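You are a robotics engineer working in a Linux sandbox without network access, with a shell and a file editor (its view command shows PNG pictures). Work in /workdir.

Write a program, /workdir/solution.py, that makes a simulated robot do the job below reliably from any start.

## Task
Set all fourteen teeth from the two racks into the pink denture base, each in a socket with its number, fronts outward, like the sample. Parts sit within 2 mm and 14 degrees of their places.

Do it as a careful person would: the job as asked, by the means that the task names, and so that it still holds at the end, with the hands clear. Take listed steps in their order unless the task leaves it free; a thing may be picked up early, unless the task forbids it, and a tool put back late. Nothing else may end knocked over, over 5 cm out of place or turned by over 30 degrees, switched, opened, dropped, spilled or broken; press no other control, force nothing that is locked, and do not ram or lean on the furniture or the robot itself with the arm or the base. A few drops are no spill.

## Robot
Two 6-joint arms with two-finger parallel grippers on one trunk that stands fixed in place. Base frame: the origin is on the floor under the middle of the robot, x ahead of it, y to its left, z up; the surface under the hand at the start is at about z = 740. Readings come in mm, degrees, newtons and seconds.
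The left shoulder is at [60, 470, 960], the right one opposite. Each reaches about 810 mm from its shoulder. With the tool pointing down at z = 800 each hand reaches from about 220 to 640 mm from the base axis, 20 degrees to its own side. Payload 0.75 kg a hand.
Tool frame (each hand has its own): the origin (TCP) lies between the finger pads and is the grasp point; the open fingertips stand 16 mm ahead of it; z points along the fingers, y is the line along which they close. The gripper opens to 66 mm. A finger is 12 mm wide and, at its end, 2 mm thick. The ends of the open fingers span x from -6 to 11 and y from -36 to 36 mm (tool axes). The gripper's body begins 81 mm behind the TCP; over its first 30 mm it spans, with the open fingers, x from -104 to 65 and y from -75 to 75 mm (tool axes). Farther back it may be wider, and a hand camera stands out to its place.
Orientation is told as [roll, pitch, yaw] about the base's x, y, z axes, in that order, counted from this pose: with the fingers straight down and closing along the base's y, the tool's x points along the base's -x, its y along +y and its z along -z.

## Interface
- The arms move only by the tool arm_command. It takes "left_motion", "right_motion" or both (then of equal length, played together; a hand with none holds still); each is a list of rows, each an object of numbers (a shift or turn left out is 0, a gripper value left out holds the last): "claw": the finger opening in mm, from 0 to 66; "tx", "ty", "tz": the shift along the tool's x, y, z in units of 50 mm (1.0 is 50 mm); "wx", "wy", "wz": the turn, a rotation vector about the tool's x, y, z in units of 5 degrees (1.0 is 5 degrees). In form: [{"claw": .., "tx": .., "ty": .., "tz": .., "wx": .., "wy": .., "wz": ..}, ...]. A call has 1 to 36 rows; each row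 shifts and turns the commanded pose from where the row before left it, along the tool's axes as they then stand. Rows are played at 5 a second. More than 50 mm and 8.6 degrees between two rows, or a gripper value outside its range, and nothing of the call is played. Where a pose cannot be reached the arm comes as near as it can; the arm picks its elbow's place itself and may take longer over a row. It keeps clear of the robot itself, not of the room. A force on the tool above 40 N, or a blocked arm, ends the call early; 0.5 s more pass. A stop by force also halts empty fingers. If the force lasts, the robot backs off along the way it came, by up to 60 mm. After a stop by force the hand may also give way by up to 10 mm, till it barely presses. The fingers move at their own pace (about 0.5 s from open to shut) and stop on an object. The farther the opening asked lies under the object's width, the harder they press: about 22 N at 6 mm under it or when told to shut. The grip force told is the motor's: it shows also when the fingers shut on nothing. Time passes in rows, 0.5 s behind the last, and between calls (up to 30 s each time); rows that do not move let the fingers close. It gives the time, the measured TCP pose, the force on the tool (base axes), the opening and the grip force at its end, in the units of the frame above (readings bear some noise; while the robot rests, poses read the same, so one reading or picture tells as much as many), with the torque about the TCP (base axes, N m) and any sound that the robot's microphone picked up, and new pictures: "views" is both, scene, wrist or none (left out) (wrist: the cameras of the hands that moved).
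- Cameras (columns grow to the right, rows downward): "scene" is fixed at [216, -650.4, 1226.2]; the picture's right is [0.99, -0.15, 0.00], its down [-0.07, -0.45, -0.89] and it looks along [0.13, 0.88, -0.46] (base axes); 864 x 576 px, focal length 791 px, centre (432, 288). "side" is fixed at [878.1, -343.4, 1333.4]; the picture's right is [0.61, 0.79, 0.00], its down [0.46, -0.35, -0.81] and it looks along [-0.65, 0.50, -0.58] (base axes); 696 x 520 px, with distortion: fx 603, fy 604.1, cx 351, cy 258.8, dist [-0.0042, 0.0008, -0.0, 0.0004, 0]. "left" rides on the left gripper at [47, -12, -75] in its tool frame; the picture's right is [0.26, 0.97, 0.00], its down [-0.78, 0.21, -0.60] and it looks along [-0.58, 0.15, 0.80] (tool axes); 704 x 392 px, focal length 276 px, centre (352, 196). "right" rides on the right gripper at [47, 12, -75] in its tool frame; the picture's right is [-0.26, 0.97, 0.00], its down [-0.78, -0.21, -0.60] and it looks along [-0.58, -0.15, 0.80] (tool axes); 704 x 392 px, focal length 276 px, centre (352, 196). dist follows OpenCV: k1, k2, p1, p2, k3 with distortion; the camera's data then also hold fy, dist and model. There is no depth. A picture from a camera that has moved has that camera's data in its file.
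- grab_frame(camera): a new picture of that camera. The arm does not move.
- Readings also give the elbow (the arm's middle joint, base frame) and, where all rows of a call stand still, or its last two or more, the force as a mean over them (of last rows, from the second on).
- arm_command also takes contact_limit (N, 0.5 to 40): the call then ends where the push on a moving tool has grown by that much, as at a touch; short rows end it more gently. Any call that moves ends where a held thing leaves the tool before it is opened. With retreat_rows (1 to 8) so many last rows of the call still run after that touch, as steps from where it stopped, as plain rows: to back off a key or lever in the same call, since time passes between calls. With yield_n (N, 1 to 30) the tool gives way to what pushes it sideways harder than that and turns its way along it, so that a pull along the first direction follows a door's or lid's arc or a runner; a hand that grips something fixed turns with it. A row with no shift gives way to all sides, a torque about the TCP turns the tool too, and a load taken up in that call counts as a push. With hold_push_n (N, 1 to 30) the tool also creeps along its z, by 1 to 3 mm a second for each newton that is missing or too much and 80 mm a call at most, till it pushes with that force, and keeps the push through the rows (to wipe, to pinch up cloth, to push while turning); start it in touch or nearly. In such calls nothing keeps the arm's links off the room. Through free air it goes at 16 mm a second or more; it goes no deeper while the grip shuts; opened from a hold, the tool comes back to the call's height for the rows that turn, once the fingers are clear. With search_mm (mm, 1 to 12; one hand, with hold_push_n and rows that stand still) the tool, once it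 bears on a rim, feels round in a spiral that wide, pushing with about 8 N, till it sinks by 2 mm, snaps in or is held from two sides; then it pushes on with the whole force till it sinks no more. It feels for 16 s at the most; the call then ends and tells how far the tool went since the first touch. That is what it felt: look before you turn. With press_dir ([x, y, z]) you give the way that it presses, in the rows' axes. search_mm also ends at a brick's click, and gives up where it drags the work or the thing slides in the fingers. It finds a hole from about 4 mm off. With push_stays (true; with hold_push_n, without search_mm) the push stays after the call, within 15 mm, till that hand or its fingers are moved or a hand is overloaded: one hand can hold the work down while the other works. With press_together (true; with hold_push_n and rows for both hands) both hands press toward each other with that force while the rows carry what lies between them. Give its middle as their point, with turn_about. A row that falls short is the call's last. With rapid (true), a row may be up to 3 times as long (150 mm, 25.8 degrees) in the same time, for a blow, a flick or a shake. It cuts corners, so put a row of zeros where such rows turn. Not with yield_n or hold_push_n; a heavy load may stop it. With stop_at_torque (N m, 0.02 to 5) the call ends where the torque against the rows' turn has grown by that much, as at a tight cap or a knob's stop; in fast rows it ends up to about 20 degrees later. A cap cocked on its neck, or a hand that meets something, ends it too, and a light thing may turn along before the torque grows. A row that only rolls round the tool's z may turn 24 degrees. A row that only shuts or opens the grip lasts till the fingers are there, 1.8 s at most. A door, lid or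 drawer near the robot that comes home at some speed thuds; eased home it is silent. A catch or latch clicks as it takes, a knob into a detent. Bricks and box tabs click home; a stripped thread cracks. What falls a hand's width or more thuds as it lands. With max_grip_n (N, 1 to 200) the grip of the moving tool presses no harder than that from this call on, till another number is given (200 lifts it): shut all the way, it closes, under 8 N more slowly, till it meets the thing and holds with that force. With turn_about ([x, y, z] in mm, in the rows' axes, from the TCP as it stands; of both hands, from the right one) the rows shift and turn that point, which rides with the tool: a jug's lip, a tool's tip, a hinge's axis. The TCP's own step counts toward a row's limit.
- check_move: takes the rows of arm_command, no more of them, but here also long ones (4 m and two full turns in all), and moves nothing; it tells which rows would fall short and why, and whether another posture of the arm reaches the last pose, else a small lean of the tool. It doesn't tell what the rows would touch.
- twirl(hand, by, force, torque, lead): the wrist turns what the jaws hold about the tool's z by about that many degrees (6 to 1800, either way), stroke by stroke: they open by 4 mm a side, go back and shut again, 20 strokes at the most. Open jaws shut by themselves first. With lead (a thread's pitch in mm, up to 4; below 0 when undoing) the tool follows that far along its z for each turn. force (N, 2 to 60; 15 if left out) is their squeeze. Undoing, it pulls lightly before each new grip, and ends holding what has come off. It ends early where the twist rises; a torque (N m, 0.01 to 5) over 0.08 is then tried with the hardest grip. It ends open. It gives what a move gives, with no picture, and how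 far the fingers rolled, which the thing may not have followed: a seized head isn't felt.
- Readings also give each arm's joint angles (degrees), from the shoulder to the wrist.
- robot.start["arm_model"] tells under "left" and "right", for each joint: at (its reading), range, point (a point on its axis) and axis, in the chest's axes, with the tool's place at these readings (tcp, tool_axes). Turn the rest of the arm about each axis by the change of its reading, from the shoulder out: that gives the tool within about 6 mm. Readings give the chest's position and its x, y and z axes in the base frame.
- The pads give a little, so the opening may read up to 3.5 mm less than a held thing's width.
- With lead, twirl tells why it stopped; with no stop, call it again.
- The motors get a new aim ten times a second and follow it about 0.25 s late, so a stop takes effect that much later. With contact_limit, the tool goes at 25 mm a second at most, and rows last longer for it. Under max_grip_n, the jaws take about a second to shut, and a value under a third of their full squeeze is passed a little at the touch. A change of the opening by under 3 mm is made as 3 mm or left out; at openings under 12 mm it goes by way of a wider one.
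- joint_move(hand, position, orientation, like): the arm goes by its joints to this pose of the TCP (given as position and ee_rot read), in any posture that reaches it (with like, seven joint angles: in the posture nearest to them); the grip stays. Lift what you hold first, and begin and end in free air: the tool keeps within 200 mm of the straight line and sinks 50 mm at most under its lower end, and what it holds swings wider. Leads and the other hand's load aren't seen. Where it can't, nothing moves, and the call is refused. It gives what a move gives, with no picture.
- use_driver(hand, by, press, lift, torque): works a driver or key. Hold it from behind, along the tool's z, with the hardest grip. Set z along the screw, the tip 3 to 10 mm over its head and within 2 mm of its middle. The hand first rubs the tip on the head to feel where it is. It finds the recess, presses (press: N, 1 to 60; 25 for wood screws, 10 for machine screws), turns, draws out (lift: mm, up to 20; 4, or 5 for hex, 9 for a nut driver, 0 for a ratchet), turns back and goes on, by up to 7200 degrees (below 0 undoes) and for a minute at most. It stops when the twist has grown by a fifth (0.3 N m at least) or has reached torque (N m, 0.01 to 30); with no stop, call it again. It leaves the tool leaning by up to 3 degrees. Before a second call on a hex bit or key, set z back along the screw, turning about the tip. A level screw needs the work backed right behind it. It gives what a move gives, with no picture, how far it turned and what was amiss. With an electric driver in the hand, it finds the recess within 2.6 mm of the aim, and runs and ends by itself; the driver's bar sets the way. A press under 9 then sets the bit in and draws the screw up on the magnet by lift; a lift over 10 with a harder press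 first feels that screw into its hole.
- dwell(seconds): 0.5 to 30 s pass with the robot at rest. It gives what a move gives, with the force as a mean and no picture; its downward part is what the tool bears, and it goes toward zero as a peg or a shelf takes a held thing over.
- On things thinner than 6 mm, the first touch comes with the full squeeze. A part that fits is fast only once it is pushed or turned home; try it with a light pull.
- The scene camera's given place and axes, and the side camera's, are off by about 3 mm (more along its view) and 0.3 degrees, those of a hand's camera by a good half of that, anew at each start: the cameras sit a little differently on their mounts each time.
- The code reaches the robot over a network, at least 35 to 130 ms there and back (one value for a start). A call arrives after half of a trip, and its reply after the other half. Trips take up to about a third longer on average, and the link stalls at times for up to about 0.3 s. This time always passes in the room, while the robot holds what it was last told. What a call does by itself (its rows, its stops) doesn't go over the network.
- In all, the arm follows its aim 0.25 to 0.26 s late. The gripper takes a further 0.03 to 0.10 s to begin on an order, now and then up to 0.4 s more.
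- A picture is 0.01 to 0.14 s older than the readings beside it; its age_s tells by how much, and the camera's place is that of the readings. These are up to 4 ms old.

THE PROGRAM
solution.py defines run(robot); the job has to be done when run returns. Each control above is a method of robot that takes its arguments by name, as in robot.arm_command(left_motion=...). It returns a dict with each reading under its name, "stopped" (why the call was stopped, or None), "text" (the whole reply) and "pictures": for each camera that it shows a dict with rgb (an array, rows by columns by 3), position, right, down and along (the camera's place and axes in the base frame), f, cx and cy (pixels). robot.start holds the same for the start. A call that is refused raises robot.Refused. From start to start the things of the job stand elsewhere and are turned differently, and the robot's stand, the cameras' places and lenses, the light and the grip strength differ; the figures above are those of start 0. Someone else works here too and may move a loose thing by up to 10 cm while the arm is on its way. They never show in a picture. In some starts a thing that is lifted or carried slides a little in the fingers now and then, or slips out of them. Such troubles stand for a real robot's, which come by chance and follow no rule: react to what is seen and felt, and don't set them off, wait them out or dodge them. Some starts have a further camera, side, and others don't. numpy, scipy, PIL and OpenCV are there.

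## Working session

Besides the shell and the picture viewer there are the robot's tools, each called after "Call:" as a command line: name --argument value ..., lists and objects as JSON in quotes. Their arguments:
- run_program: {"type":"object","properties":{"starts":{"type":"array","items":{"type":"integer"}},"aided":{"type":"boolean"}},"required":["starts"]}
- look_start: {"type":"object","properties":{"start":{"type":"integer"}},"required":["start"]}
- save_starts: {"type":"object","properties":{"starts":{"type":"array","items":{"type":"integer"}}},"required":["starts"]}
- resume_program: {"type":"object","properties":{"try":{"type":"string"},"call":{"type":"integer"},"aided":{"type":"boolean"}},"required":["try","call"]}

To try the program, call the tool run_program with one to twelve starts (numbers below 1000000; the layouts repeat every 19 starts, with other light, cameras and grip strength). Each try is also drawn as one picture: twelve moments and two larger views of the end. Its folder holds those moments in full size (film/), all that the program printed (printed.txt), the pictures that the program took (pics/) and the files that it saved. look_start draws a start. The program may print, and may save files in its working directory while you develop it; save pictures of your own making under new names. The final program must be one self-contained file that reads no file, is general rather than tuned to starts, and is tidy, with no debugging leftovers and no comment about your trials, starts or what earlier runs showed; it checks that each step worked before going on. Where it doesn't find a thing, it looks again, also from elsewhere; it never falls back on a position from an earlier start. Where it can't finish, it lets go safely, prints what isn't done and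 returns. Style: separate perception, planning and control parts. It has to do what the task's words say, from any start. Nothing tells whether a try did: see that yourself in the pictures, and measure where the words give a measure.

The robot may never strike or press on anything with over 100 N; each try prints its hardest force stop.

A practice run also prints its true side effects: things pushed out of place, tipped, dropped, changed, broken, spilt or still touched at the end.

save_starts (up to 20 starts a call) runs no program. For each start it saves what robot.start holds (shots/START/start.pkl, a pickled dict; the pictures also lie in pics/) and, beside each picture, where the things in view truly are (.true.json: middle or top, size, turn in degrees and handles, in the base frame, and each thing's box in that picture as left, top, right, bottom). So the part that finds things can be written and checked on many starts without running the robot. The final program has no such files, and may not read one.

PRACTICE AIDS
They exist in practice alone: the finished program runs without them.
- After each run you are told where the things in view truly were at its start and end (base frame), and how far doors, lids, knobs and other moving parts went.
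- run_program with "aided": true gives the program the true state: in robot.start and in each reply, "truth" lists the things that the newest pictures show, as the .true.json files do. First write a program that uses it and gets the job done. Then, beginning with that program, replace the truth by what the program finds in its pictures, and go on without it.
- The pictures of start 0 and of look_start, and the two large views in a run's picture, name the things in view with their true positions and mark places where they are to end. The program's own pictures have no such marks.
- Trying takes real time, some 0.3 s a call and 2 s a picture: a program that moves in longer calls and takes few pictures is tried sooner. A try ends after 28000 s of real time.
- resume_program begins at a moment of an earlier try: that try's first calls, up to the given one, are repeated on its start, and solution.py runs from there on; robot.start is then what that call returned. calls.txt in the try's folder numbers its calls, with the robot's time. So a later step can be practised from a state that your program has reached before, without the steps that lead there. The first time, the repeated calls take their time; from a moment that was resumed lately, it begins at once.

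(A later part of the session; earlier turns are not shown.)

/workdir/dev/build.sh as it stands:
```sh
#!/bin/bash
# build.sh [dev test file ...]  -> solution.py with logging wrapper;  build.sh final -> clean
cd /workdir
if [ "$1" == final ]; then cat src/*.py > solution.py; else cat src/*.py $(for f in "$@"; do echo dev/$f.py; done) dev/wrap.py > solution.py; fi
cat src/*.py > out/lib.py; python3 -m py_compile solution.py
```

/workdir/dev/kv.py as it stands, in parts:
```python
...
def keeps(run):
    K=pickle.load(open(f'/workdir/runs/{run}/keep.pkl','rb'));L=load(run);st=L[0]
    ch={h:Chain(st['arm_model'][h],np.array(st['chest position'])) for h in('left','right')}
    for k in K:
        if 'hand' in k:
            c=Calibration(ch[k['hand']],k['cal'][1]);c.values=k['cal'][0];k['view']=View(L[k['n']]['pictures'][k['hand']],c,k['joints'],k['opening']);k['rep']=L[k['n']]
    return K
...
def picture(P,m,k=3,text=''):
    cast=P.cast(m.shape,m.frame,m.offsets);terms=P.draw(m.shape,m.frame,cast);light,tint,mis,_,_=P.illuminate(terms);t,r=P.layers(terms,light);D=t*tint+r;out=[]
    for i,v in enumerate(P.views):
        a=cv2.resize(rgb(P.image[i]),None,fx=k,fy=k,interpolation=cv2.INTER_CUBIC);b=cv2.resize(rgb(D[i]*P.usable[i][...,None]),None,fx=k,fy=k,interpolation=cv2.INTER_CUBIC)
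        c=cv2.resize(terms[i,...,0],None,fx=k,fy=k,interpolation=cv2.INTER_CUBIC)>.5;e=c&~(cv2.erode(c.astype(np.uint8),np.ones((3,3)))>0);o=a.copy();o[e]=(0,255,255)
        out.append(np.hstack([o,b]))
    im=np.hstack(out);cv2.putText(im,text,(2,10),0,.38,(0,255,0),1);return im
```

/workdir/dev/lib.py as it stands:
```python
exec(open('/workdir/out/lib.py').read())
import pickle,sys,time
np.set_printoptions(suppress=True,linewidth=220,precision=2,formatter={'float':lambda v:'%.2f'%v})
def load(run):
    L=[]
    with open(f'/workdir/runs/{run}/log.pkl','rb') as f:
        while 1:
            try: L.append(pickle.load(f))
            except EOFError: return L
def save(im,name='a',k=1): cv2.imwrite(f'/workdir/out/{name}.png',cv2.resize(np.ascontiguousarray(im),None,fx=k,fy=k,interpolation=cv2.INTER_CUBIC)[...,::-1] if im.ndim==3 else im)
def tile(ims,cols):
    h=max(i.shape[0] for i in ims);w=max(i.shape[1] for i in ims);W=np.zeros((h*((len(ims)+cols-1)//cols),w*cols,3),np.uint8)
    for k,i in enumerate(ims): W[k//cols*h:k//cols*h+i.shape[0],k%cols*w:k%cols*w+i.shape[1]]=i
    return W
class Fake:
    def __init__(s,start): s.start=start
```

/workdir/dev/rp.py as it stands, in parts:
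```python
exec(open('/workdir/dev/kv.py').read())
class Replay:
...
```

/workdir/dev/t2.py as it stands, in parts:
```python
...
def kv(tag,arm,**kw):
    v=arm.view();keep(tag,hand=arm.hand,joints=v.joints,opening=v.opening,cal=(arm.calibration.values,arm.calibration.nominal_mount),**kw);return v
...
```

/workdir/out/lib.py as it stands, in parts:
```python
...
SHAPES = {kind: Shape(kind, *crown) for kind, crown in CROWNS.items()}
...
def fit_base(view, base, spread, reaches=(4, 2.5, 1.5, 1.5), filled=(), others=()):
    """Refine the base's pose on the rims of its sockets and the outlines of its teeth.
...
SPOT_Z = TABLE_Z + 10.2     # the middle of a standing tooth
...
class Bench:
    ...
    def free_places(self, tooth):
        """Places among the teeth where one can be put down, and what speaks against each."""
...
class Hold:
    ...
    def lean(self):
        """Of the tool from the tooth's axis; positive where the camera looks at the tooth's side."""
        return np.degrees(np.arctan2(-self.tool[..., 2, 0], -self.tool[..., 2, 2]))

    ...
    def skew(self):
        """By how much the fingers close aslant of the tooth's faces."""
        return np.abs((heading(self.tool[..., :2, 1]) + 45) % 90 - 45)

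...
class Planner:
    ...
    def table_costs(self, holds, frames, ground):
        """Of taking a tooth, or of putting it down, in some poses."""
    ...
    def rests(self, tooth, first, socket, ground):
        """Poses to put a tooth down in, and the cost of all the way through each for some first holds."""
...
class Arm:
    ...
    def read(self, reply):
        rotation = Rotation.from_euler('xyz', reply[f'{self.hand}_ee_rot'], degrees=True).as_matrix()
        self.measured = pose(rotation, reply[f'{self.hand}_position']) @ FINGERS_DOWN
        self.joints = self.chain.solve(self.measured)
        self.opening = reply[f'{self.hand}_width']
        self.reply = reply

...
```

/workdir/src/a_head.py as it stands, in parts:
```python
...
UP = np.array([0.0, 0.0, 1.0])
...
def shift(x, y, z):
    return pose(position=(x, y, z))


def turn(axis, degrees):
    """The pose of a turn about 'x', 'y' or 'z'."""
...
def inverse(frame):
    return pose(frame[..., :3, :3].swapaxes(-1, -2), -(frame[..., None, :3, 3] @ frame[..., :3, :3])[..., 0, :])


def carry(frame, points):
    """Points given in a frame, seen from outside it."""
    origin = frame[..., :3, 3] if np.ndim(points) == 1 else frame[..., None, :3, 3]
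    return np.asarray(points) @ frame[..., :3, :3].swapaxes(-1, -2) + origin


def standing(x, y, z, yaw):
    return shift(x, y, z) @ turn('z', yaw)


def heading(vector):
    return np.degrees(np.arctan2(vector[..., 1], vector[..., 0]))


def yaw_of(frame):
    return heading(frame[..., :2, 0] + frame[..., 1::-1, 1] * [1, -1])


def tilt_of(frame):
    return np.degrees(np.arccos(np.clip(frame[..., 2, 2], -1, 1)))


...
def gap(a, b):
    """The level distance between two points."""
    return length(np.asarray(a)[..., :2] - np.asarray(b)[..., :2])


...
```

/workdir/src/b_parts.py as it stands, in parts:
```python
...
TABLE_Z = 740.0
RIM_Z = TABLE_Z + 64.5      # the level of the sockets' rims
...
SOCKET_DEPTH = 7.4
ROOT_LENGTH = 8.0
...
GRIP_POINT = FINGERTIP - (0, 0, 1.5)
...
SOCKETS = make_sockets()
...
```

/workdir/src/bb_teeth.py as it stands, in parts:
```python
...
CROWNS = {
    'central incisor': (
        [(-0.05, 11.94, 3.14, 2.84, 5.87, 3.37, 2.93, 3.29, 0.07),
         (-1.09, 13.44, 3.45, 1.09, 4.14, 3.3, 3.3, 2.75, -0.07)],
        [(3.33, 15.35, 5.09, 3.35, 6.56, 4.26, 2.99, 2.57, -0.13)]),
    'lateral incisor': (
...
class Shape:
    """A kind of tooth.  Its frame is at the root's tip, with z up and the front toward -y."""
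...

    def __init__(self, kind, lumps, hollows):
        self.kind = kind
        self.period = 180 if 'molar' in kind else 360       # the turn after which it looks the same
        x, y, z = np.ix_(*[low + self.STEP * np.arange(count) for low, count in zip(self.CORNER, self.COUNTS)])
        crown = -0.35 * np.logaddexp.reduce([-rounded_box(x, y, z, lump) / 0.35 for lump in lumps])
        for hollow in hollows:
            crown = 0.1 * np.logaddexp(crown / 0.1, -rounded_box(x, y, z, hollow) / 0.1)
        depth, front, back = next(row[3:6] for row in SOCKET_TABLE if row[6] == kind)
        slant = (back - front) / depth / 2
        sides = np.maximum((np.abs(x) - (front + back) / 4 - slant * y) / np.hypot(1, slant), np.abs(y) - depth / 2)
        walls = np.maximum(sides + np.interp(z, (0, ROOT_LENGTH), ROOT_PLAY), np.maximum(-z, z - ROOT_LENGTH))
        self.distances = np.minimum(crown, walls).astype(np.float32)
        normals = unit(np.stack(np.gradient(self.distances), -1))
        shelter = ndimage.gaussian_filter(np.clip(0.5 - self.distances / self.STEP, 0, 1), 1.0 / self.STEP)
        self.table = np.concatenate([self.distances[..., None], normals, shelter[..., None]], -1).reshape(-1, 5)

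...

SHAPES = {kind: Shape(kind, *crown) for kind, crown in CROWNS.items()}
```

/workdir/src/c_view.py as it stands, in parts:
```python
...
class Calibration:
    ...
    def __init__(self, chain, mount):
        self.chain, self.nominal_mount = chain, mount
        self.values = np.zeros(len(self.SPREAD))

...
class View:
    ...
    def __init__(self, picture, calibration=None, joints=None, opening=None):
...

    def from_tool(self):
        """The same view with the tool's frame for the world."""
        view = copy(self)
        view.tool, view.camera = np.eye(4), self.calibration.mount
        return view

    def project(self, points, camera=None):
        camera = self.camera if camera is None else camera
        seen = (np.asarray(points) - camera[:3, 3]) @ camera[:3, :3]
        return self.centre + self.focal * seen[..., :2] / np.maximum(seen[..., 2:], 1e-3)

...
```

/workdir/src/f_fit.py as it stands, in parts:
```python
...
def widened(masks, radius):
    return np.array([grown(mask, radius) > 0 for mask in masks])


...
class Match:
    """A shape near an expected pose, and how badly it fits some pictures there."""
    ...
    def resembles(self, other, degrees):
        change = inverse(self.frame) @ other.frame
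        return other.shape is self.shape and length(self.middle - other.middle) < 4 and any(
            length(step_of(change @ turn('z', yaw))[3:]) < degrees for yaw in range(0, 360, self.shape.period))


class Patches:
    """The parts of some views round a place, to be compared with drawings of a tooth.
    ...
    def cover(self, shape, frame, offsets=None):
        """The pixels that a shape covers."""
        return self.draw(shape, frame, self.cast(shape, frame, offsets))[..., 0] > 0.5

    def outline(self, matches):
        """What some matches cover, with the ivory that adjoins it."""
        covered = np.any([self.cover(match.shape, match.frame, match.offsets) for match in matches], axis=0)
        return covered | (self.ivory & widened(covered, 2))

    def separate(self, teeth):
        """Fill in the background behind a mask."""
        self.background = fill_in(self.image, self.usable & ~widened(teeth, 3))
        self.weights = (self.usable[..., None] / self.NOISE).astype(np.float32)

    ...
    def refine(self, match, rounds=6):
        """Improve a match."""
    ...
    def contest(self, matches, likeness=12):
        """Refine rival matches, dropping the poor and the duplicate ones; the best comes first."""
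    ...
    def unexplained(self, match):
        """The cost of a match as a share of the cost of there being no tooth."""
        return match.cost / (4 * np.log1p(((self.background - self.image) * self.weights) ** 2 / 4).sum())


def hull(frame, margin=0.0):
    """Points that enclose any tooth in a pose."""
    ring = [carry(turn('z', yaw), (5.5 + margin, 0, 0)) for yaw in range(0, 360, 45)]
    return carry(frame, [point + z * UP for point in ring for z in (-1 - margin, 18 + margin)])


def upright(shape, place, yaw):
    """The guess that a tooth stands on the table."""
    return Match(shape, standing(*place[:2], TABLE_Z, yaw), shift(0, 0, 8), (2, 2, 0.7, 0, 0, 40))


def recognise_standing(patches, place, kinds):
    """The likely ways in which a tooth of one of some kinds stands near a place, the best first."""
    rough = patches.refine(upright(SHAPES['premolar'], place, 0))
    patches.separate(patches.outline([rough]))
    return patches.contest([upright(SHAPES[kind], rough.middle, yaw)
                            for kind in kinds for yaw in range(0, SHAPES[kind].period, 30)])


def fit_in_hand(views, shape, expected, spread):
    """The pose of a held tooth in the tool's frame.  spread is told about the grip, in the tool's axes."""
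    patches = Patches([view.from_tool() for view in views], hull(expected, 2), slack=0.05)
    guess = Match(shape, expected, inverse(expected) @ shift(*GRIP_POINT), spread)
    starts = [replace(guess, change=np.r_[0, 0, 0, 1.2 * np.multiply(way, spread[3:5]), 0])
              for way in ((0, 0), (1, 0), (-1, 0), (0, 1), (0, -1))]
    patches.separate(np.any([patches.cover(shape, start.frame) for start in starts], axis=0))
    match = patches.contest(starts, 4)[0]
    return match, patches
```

```bash
cd /workdir; cat >> dev/g3.py <<'E'
            fr,c=P.rests(tooth,holds,socket,ground);print(c.min(-1).round(),holds.lean.round(),holds.skew.round(),holds.width,bench.free_places(tooth))
            up=tilt_of(fr)<1;T=P.table_costs(holds,fr,ground);print('stand',T[...,up].min(-1),'lay',T[...,~up].min(-1))
E
export OMP_NUM_THREADS=1 OPENBLAS_NUM_THREADS=1; python3 dev/g3.py "12," v | cut -c1-300
```

```text
12 reg 0 20s 5R:rf~30+39/8 3L:rf~15+34/7 6R:rf~15+34/5 1L:lf+28/7 2L:rf+34/4 4R:rf+34/7 7R:rf+34/5 2R:rs+28/9 3R:rf+39/5 5L:ls+15/9 4L:rf+28/6 7L:ls+15/9 6L:rf~15+34/5 STUCK [('central incisor', array([537.00, 223.00, 744.00]))]
central incisor [536.70 223.16 744.40] 1 right base gap 210 [537, 841] take [0.00 inf] put [inf inf]
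   reachable [(0, -120, 0), (0, -108, 0), (0, -96, 0), (0, -86, 0)]
[[inf inf inf inf inf inf inf inf inf inf inf inf inf inf inf inf inf inf]
 [inf inf inf inf inf inf inf inf inf inf inf inf inf inf inf inf inf inf]] [-143.00 143.00 -133.00 133.00 -120.00 120.00 -108.00 108.00 -96.00 96.00 -86.00 86.00 -78.00 78.00 -72.00 72.00 -66.00 66.00] [0.00 0.00 0.00 0.00 0.00 0.00 0.00 0.00 0.00 0.00 0.00 0.00 0.00 0.00 0.00 0.00 0.00 0.00] [7.09
       [560.00, -246.00, 740.00],
       [386.00, 234.00, 740.00],
       [504.00, -232.00, 740.00],
       [434.00, 250.00, 740.00],
       [458.00, -212.00, 740.00],
       [582.00, -200.00, 740.00],
       [376.00, 184.00, 740.00],
       [532.00, -190.00, 740.00],
       [472.00, 216.00, 740.00],
       [424.00, 200.00, 740.00],
       [430.00, -168.00, 740.00],
       [606.00, -154.00, 740.00],
       [486.00, -170.00, 740.00]]), array([0.00, 0.00, 0.00, 0.00, 0.00, 0.00, 0.00, 0.00, 0.00, 0.00, 0.00, 0.00, 0.00, 0.00]))
stand [[inf inf inf inf inf inf inf inf inf inf inf inf inf inf inf inf inf inf]
 [inf inf inf inf inf inf inf inf inf inf inf inf inf inf inf inf inf inf]] lay [[0.00 0.00 0.00 0.00 0.61 0.50 0.00 0.00 0.50 0.61 0.00 0.00 0.00 0.00 0.00 0.00 0.00 0.00]
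 [0.00 0.00 0.00 0.00 0.61 0.50 0.00 0.00 0.50 0.61 0.00 0.00 0.00 0.00 0.00 0.00 0.00 0.00]]
```

```bash
cd /workdir; cat > dev/g5.py <<'E'
exec(open('/workdir/dev/lib.py').read())
LAY=pickle.load(open('out/lay.pkl','rb'))
print([(l,t) for l in range(19) for t in LAY[l] if t['tilt']>3])
for k,s in SHAPES.items():
    com=s.CORNER+np.argwhere(s.distances<0).mean(0)*s.STEP;P=s.surface-com
    tl,ro=np.meshgrid(np.arange(50,181,1.),np.arange(0,360,3.),indexing='ij');up=np.stack([np.sin(np.radians(tl))*np.cos(np.radians(ro)),np.sin(np.radians(tl))*np.sin(np.radians(ro)),np.cos(np.radians(tl))],-1)
    H=np.array([-(u@P.T).min(-1) for u in up]);m=(H==ndimage.minimum_filter(H,(9,9),mode=('nearest','wrap')))
    print(k,com,[(int(tl[i,j]),int(ro[i,j]),round(float(H[i,j]),2)) for i,j in np.argwhere(m) if 50<tl[i,j]<178 and (ro[i,j]<=90 or ro[i,j]>=270)])
E
python3 dev/g5.py
```

```text
Traceback (most recent call last):
  File "/workdir/dev/g5.py", line 3, in <module>
    print([(l,t) for l in range(19) for t in LAY[l] if t['tilt']>3])
                                                       ~^^^^^^^^
KeyError: 'tilt'
```

```bash
cd /workdir; sed -i "s/if t\['tilt'\]>3/if t.get('tilt',0)>3/" dev/g5.py; python3 dev/g5.py; grep -h "tilt" runs/0*/printed.txt | head
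```

```text
[(3, {'name': 'molar', 'centre': [536.0, -130.0, 744.0], 'size': [9.0, 10.0, 15.0], 'yaw': -179.0, 'tilt': 81, 'foot_top_z': [738.0, 749.0]}), (9, {'name': 'molar', 'centre': [439.0, 233.0, 744.0], 'size': [9.0, 10.0, 15.0], 'yaw': -147.0, 'tilt': 81, 'foot_top_z': [738.0, 749.0], 'box': [345, 125, 352, 136]}), (12, {'name': 'central incisor', 'centre': [537.0, 223.0, 743.0], 'size': [7.0, 6.0, 17.0], 'yaw': -118.0, 'tilt': 108, 'foot_top_z': [737.0, 748.0]})]
central incisor [0.00 -0.53 8.63] [(82, 357, 3.01), (83, 90, 2.44), (93, 270, 3.02), (111, 270, 2.95)]
lateral incisor [0.00 -0.51 8.94] [(82, 270, 3.24), (83, 357, 2.34), (87, 90, 2.59), (114, 270, 3.06)]
canine [0.00 -0.51 9.51] [(80, 357, 3.09), (81, 90, 3.03), (86, 270, 3.58)]
premolar [0.00 0.00 9.11] [(79, 0, 2.75), (80, 90, 3.85), (80, 270, 3.85)]
molar [0.00 0.00 8.74] [(79, 0, 4.18), (79, 90, 4.57), (79, 270, 4.57), (156, 0, 7.08)]
5 base tilt t6.4 right cmd [324.  70. 850.] err [-6.  -8.3  1.8] rot [  0.2 -24.7   0. ] F [-3.3, -5.3, 2.1] w 66.0 0.0 
```

```bash
cd /workdir; python3 - <<'E'
s=open('src/bb_teeth.py').read()
s=s.replace('''    def __init__(self, kind, lumps, hollows):
''','''    def __init__(self, kind, lumps, hollows, cut=0.0):
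        """cut is how much of the root is left out."""
''')
s=s.replace("np.maximum(-z, z - ROOT_LENGTH))\n        self.distances = np.minimum(crown, walls).astype(np.float32)","z - ROOT_LENGTH)\n        self.distances = np.maximum(np.minimum(crown, walls), cut - z).astype(np.float32)")
s=s.replace("SHAPES = {kind: Shape(kind, *crown) for kind, crown in CROWNS.items()}\n","SHAPES = {kind: Shape(kind, *crown) for kind, crown in CROWNS.items()}\nSEATED_SHAPES = {kind: Shape(kind, *crown, cut=SOCKET_DEPTH) for kind, crown in CROWNS.items()}\n")
open('src/bb_teeth.py','w').write(s)
s=open('src/f_fit.py').read()
a=s.index('def upright(')
s=s[:a]+'''def upright(shape, place, yaw):
    """The guess that a tooth stands on the table."""
    return Match(shape, standing(*place[:2], TABLE_Z, yaw), shift(0, 0, 8), (2, 2, 0.7, 0, 0, 40))


def lying(shape, place, direction, roll=0, tilt=82):
    """The guess that a tooth lies with its crown in some direction, on the table if the place is low enough."""
    frame = standing(*place, direction) @ turn('y', tilt) @ turn('z', roll) @ shift(0, 0, -10)
    drop = carry(frame, shape.surface)[:, 2].min() - TABLE_Z
    spread = (0.7, 2, 2, 25, 5, 15) if drop < 8 else (2, 2, 2, 25, 15, 25)
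    return Match(shape, shift(0, 0, -drop * (drop < 8)) @ frame, standing(0, 0, 10, -roll), spread)


def lying_guesses(shape, place, direction):
    """On each of its four faces; an incisor can also rest on the hollow of its back."""
    attitudes = [(roll, 82) for roll in range(0, shape.period, 90)] + [(270, 110)] * ('incisor' in shape.kind)
    return [lying(shape, place, direction + way, *attitude) for attitude in attitudes for way in (0, 180)]


def recognise(views, place, kinds):
    """The likely ways in which a tooth of one of some kinds stands or lies near a place, the best first."""
    patches, typical = Patches(views, hull(shift(*place - 10 * UP), 4)), SHAPES['premolar']
    guesses = [upright(typical, place, 0)] * int(place[2] < SPOT_Z + 8)
    guesses += [lying(typical, place, direction) for direction in range(0, 360, 30) if abs(place[2] - SPOT_Z) > 2.5]
    rough = patches.contest(guesses)[0]
    if tilt_of(rough.frame) < 45:
        patches = Patches(views, hull(rough.frame, 1))
        patches.separate(patches.outline([rough]))
        guesses = [upright(SHAPES[kind], rough.middle, yaw) for kind in kinds for yaw in range(0, SHAPES[kind].period, 30)]
    else:
        guesses = [guess for kind in kinds
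                   for guess in lying_guesses(SHAPES[kind], carry(rough.frame, (0, 0, 10)), heading(rough.frame[:3, 2]))]
    matches = patches.contest(guesses)
    return matches, patches.unexplained(matches[0])


def lead_of(matches):
    """How many times worse than the best match the best different one is."""
    rivals = [match for match in matches if not match.resembles(matches[0], 35)]
    return rivals[0].cost / matches[0].cost if rivals else np.inf


def look_again(view, tooth):
    """A tooth's pose as one view shows it, if it has only shifted a little; and how well that fits."""
    patches = Patches([view], hull(tooth.frame, 3), slack=0.01)
    match = Match(tooth.shape, tooth.frame, inverse(tooth.frame) @ shift(*tooth.middle), (2, 2, 0.01, 0, 0, 2))
    for _ in range(2):
        match = patches.refine(match)
        patches.separate(patches.outline([match]))
    return match, patches.unexplained(match)


def fit_in_hand(view, shape, expected, spread):
    """The pose of a held tooth in the tool's frame.  spread is told about the grip, in the tool's axes."""
    patches = Patches([view.from_tool()], hull(expected, 2), slack=0.05)
    guess = Match(shape, expected, inverse(expected) @ shift(*GRIP_POINT), spread)
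    starts = [replace(guess, change=np.r_[0, 0, 0, 1.2 * np.multiply(way, spread[3:5]), 0])
              for way in ((0, 0), (1, 0), (-1, 0), (0, 1), (0, -1))]
    patches.separate(np.any([patches.cover(shape, start.frame) for start in starts], axis=0))
    match = patches.contest(starts, 4)[0]
    return match, patches.unexplained(match)


def fit_seat(sightings, socket, filled):
    """How the tooth in a socket sits, from some (view, base's pose); and how well that fits."""
    shape = SEATED_SHAPES[socket.kind]
    patches = Patches([view.from_frame(base) for view, base in sightings], hull(socket.frame @ shift(0, 0, -1), 0.5), slack=0.4)
    others = np.zeros_like(patches.usable)
    for other in filled:
        if other is not socket and gap(other.frame[:3, 3], socket.frame[:3, 3]) < 25:
            others |= patches.cover(SEATED_SHAPES[other.kind], other.seat)
    patches.usable &= ~widened(others, 1)
    guess = Match(shape, socket.seat, shift(0, 0, 4), (0.3, 0.3, 2, 4, 4, 4))
    starts = [replace(guess, change=np.array([0, 0, height, 0, 0, 0.0])) for height in (0, 3)]
    patches.separate(np.any([patches.cover(shape, start.frame) for start in starts], axis=0))
    match = patches.contest(starts, 0)[0]
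    return match, patches.unexplained(match), patches


'''
open('src/f_fit.py','w').write(s)
s=open('src/c_view.py').read()
s=s.replace('''    def project(self''','''    def from_frame(self, frame):
        """The same view with another frame for the world."""
        view = copy(self)
        view.camera = inverse(frame) @ self.camera
        return view

    def project(self''')
a=s.index('    def from_tool');b=s.index('    def from_frame');s=s[:a]+s[b:]
open('src/c_view.py','w').write(s)
s=open('src/f_fit.py').read().replace("view.from_tool()","view.from_frame(view.tool)");open('src/f_fit.py','w').write(s)
s=open('dev/kv.py').read().replace("c.values=k['cal'][0];","c.values=k['cal'][0] if len(k['cal'][0])==21 else np.insert(k['cal'][0],13,[0,0]);");open('dev/kv.py','w').write(s)
E
dev/build.sh t2; cat > dev/g6.py <<'E'
exec(open('/workdir/dev/kv.py').read())
ims=[];SN={s.name:s for s in SOCKETS}
for run in sys.argv[1:]:
  for k in keeps(run):
    if k['tag']!='after': continue
    F=[SN[n] for n in k['filled']];v=k['view'];t=time.time();b,n=fit_base(v,standing(*k['base'][:2,3],RIM_Z,yaw_of(k['base'])),(1.5,1.5,.5,.1,.1,.3),filled=F)
    m,u,P=fit_seat([(v,b)],SN[k['socket']],F);print(k['socket'],n,'u %.2f'%u,m.change,'%.1f'%(time.time()-t));ims.append(picture(P,m,3,'%s u%.2f z%.1f'%(k['socket'][:3],u,m.change[2])))
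save(tile(ims,5))
E
export OMP_NUM_THREADS=1 OPENBLAS_NUM_THREADS=1; python3 dev/g6.py 010_start0 010_start14
```

```text
7 left 167 u 0.19 [-0.23 -0.26 1.95 -0.33 -1.30 2.48] 0.4
6 right 106 u 0.15 [0.01 0.21 0.74 0.51 1.04 0.97] 0.4
6 left 182 u 0.21 [-0.36 -0.20 1.76 -0.92 2.59 1.78] 0.5
7 right 32 u 0.21 [-0.21 0.91 -0.60 5.41 1.33 2.74] 0.5
5 left 193 u 0.38 [-0.33 0.68 -3.29 1.69 7.37 6.47] 0.3
4 right 98 u 0.20 [-0.29 0.19 0.19 1.66 2.13 -1.37] 0.4
4 left 168 u 0.35 [-0.24 0.33 0.13 5.60 6.80 0.68] 0.3
2 left 124 u 0.35 [-0.01 0.23 1.02 0.28 -1.00 -1.16] 0.5
2 right 50 u 0.18 [-0.57 0.13 1.36 1.33 0.27 1.58] 0.5
5 right 55 u 0.17 [-0.20 0.28 -0.05 5.82 -1.01 -0.76] 0.6
1 left 105 u 0.24 [-0.18 -0.25 0.42 -1.85 0.42 -0.67] 0.4
1 right 132 u 0.21 [-0.24 -0.42 0.38 -0.70 -2.48 -2.59] 0.5
3 left 135 u 0.34 [-0.05 0.06 -2.51 -2.37 -3.82 0.53] 0.5
3 right 28 u 0.13 [-0.87 0.27 -1.75 -8.18 -7.47 0.52] 0.6
6 right 129 u 0.10 [-0.43 0.17 0.09 0.44 4.03 -0.02] 0.5
7 left 146 u 0.12 [-0.02 0.05 2.73 1.54 1.77 -2.29] 0.5
7 right 161 u 0.20 [-0.25 0.29 0.46 3.13 4.70 -3.29] 0.7
6 left 92 u 0.18 [0.23 0.31 1.78 2.23 0.96 0.49] 0.6
2 right 147 u 0.15 [0.18 0.41 0.03 1.48 -2.29 0.17] 0.4
4 left 80 u 0.21 [-0.28 0.32 0.00 3.00 2.18 -2.41] 0.5
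2 left 64 u 0.34 [-0.04 0.49 0.29 2.04 8.15 -3.15] 0.5
4 right 175 u 0.21 [-0.03 0.31 0.84 2.60 3.34 -2.90] 0.5
5 left 125 u 0.16 [0.49 -0.04 3.91 2.22 -0.25 3.39] 0.5
5 right 172 u 0.20 [-0.58 0.04 3.82 1.24 5.94 -0.79] 0.4
1 right 46 u 0.13 [0.13 0.41 0.09 1.58 0.35 -0.27] 0.6
3 left 23 u 0.17 [-0.41 0.56 0.41 1.74 1.63 -5.43] 0.5
```

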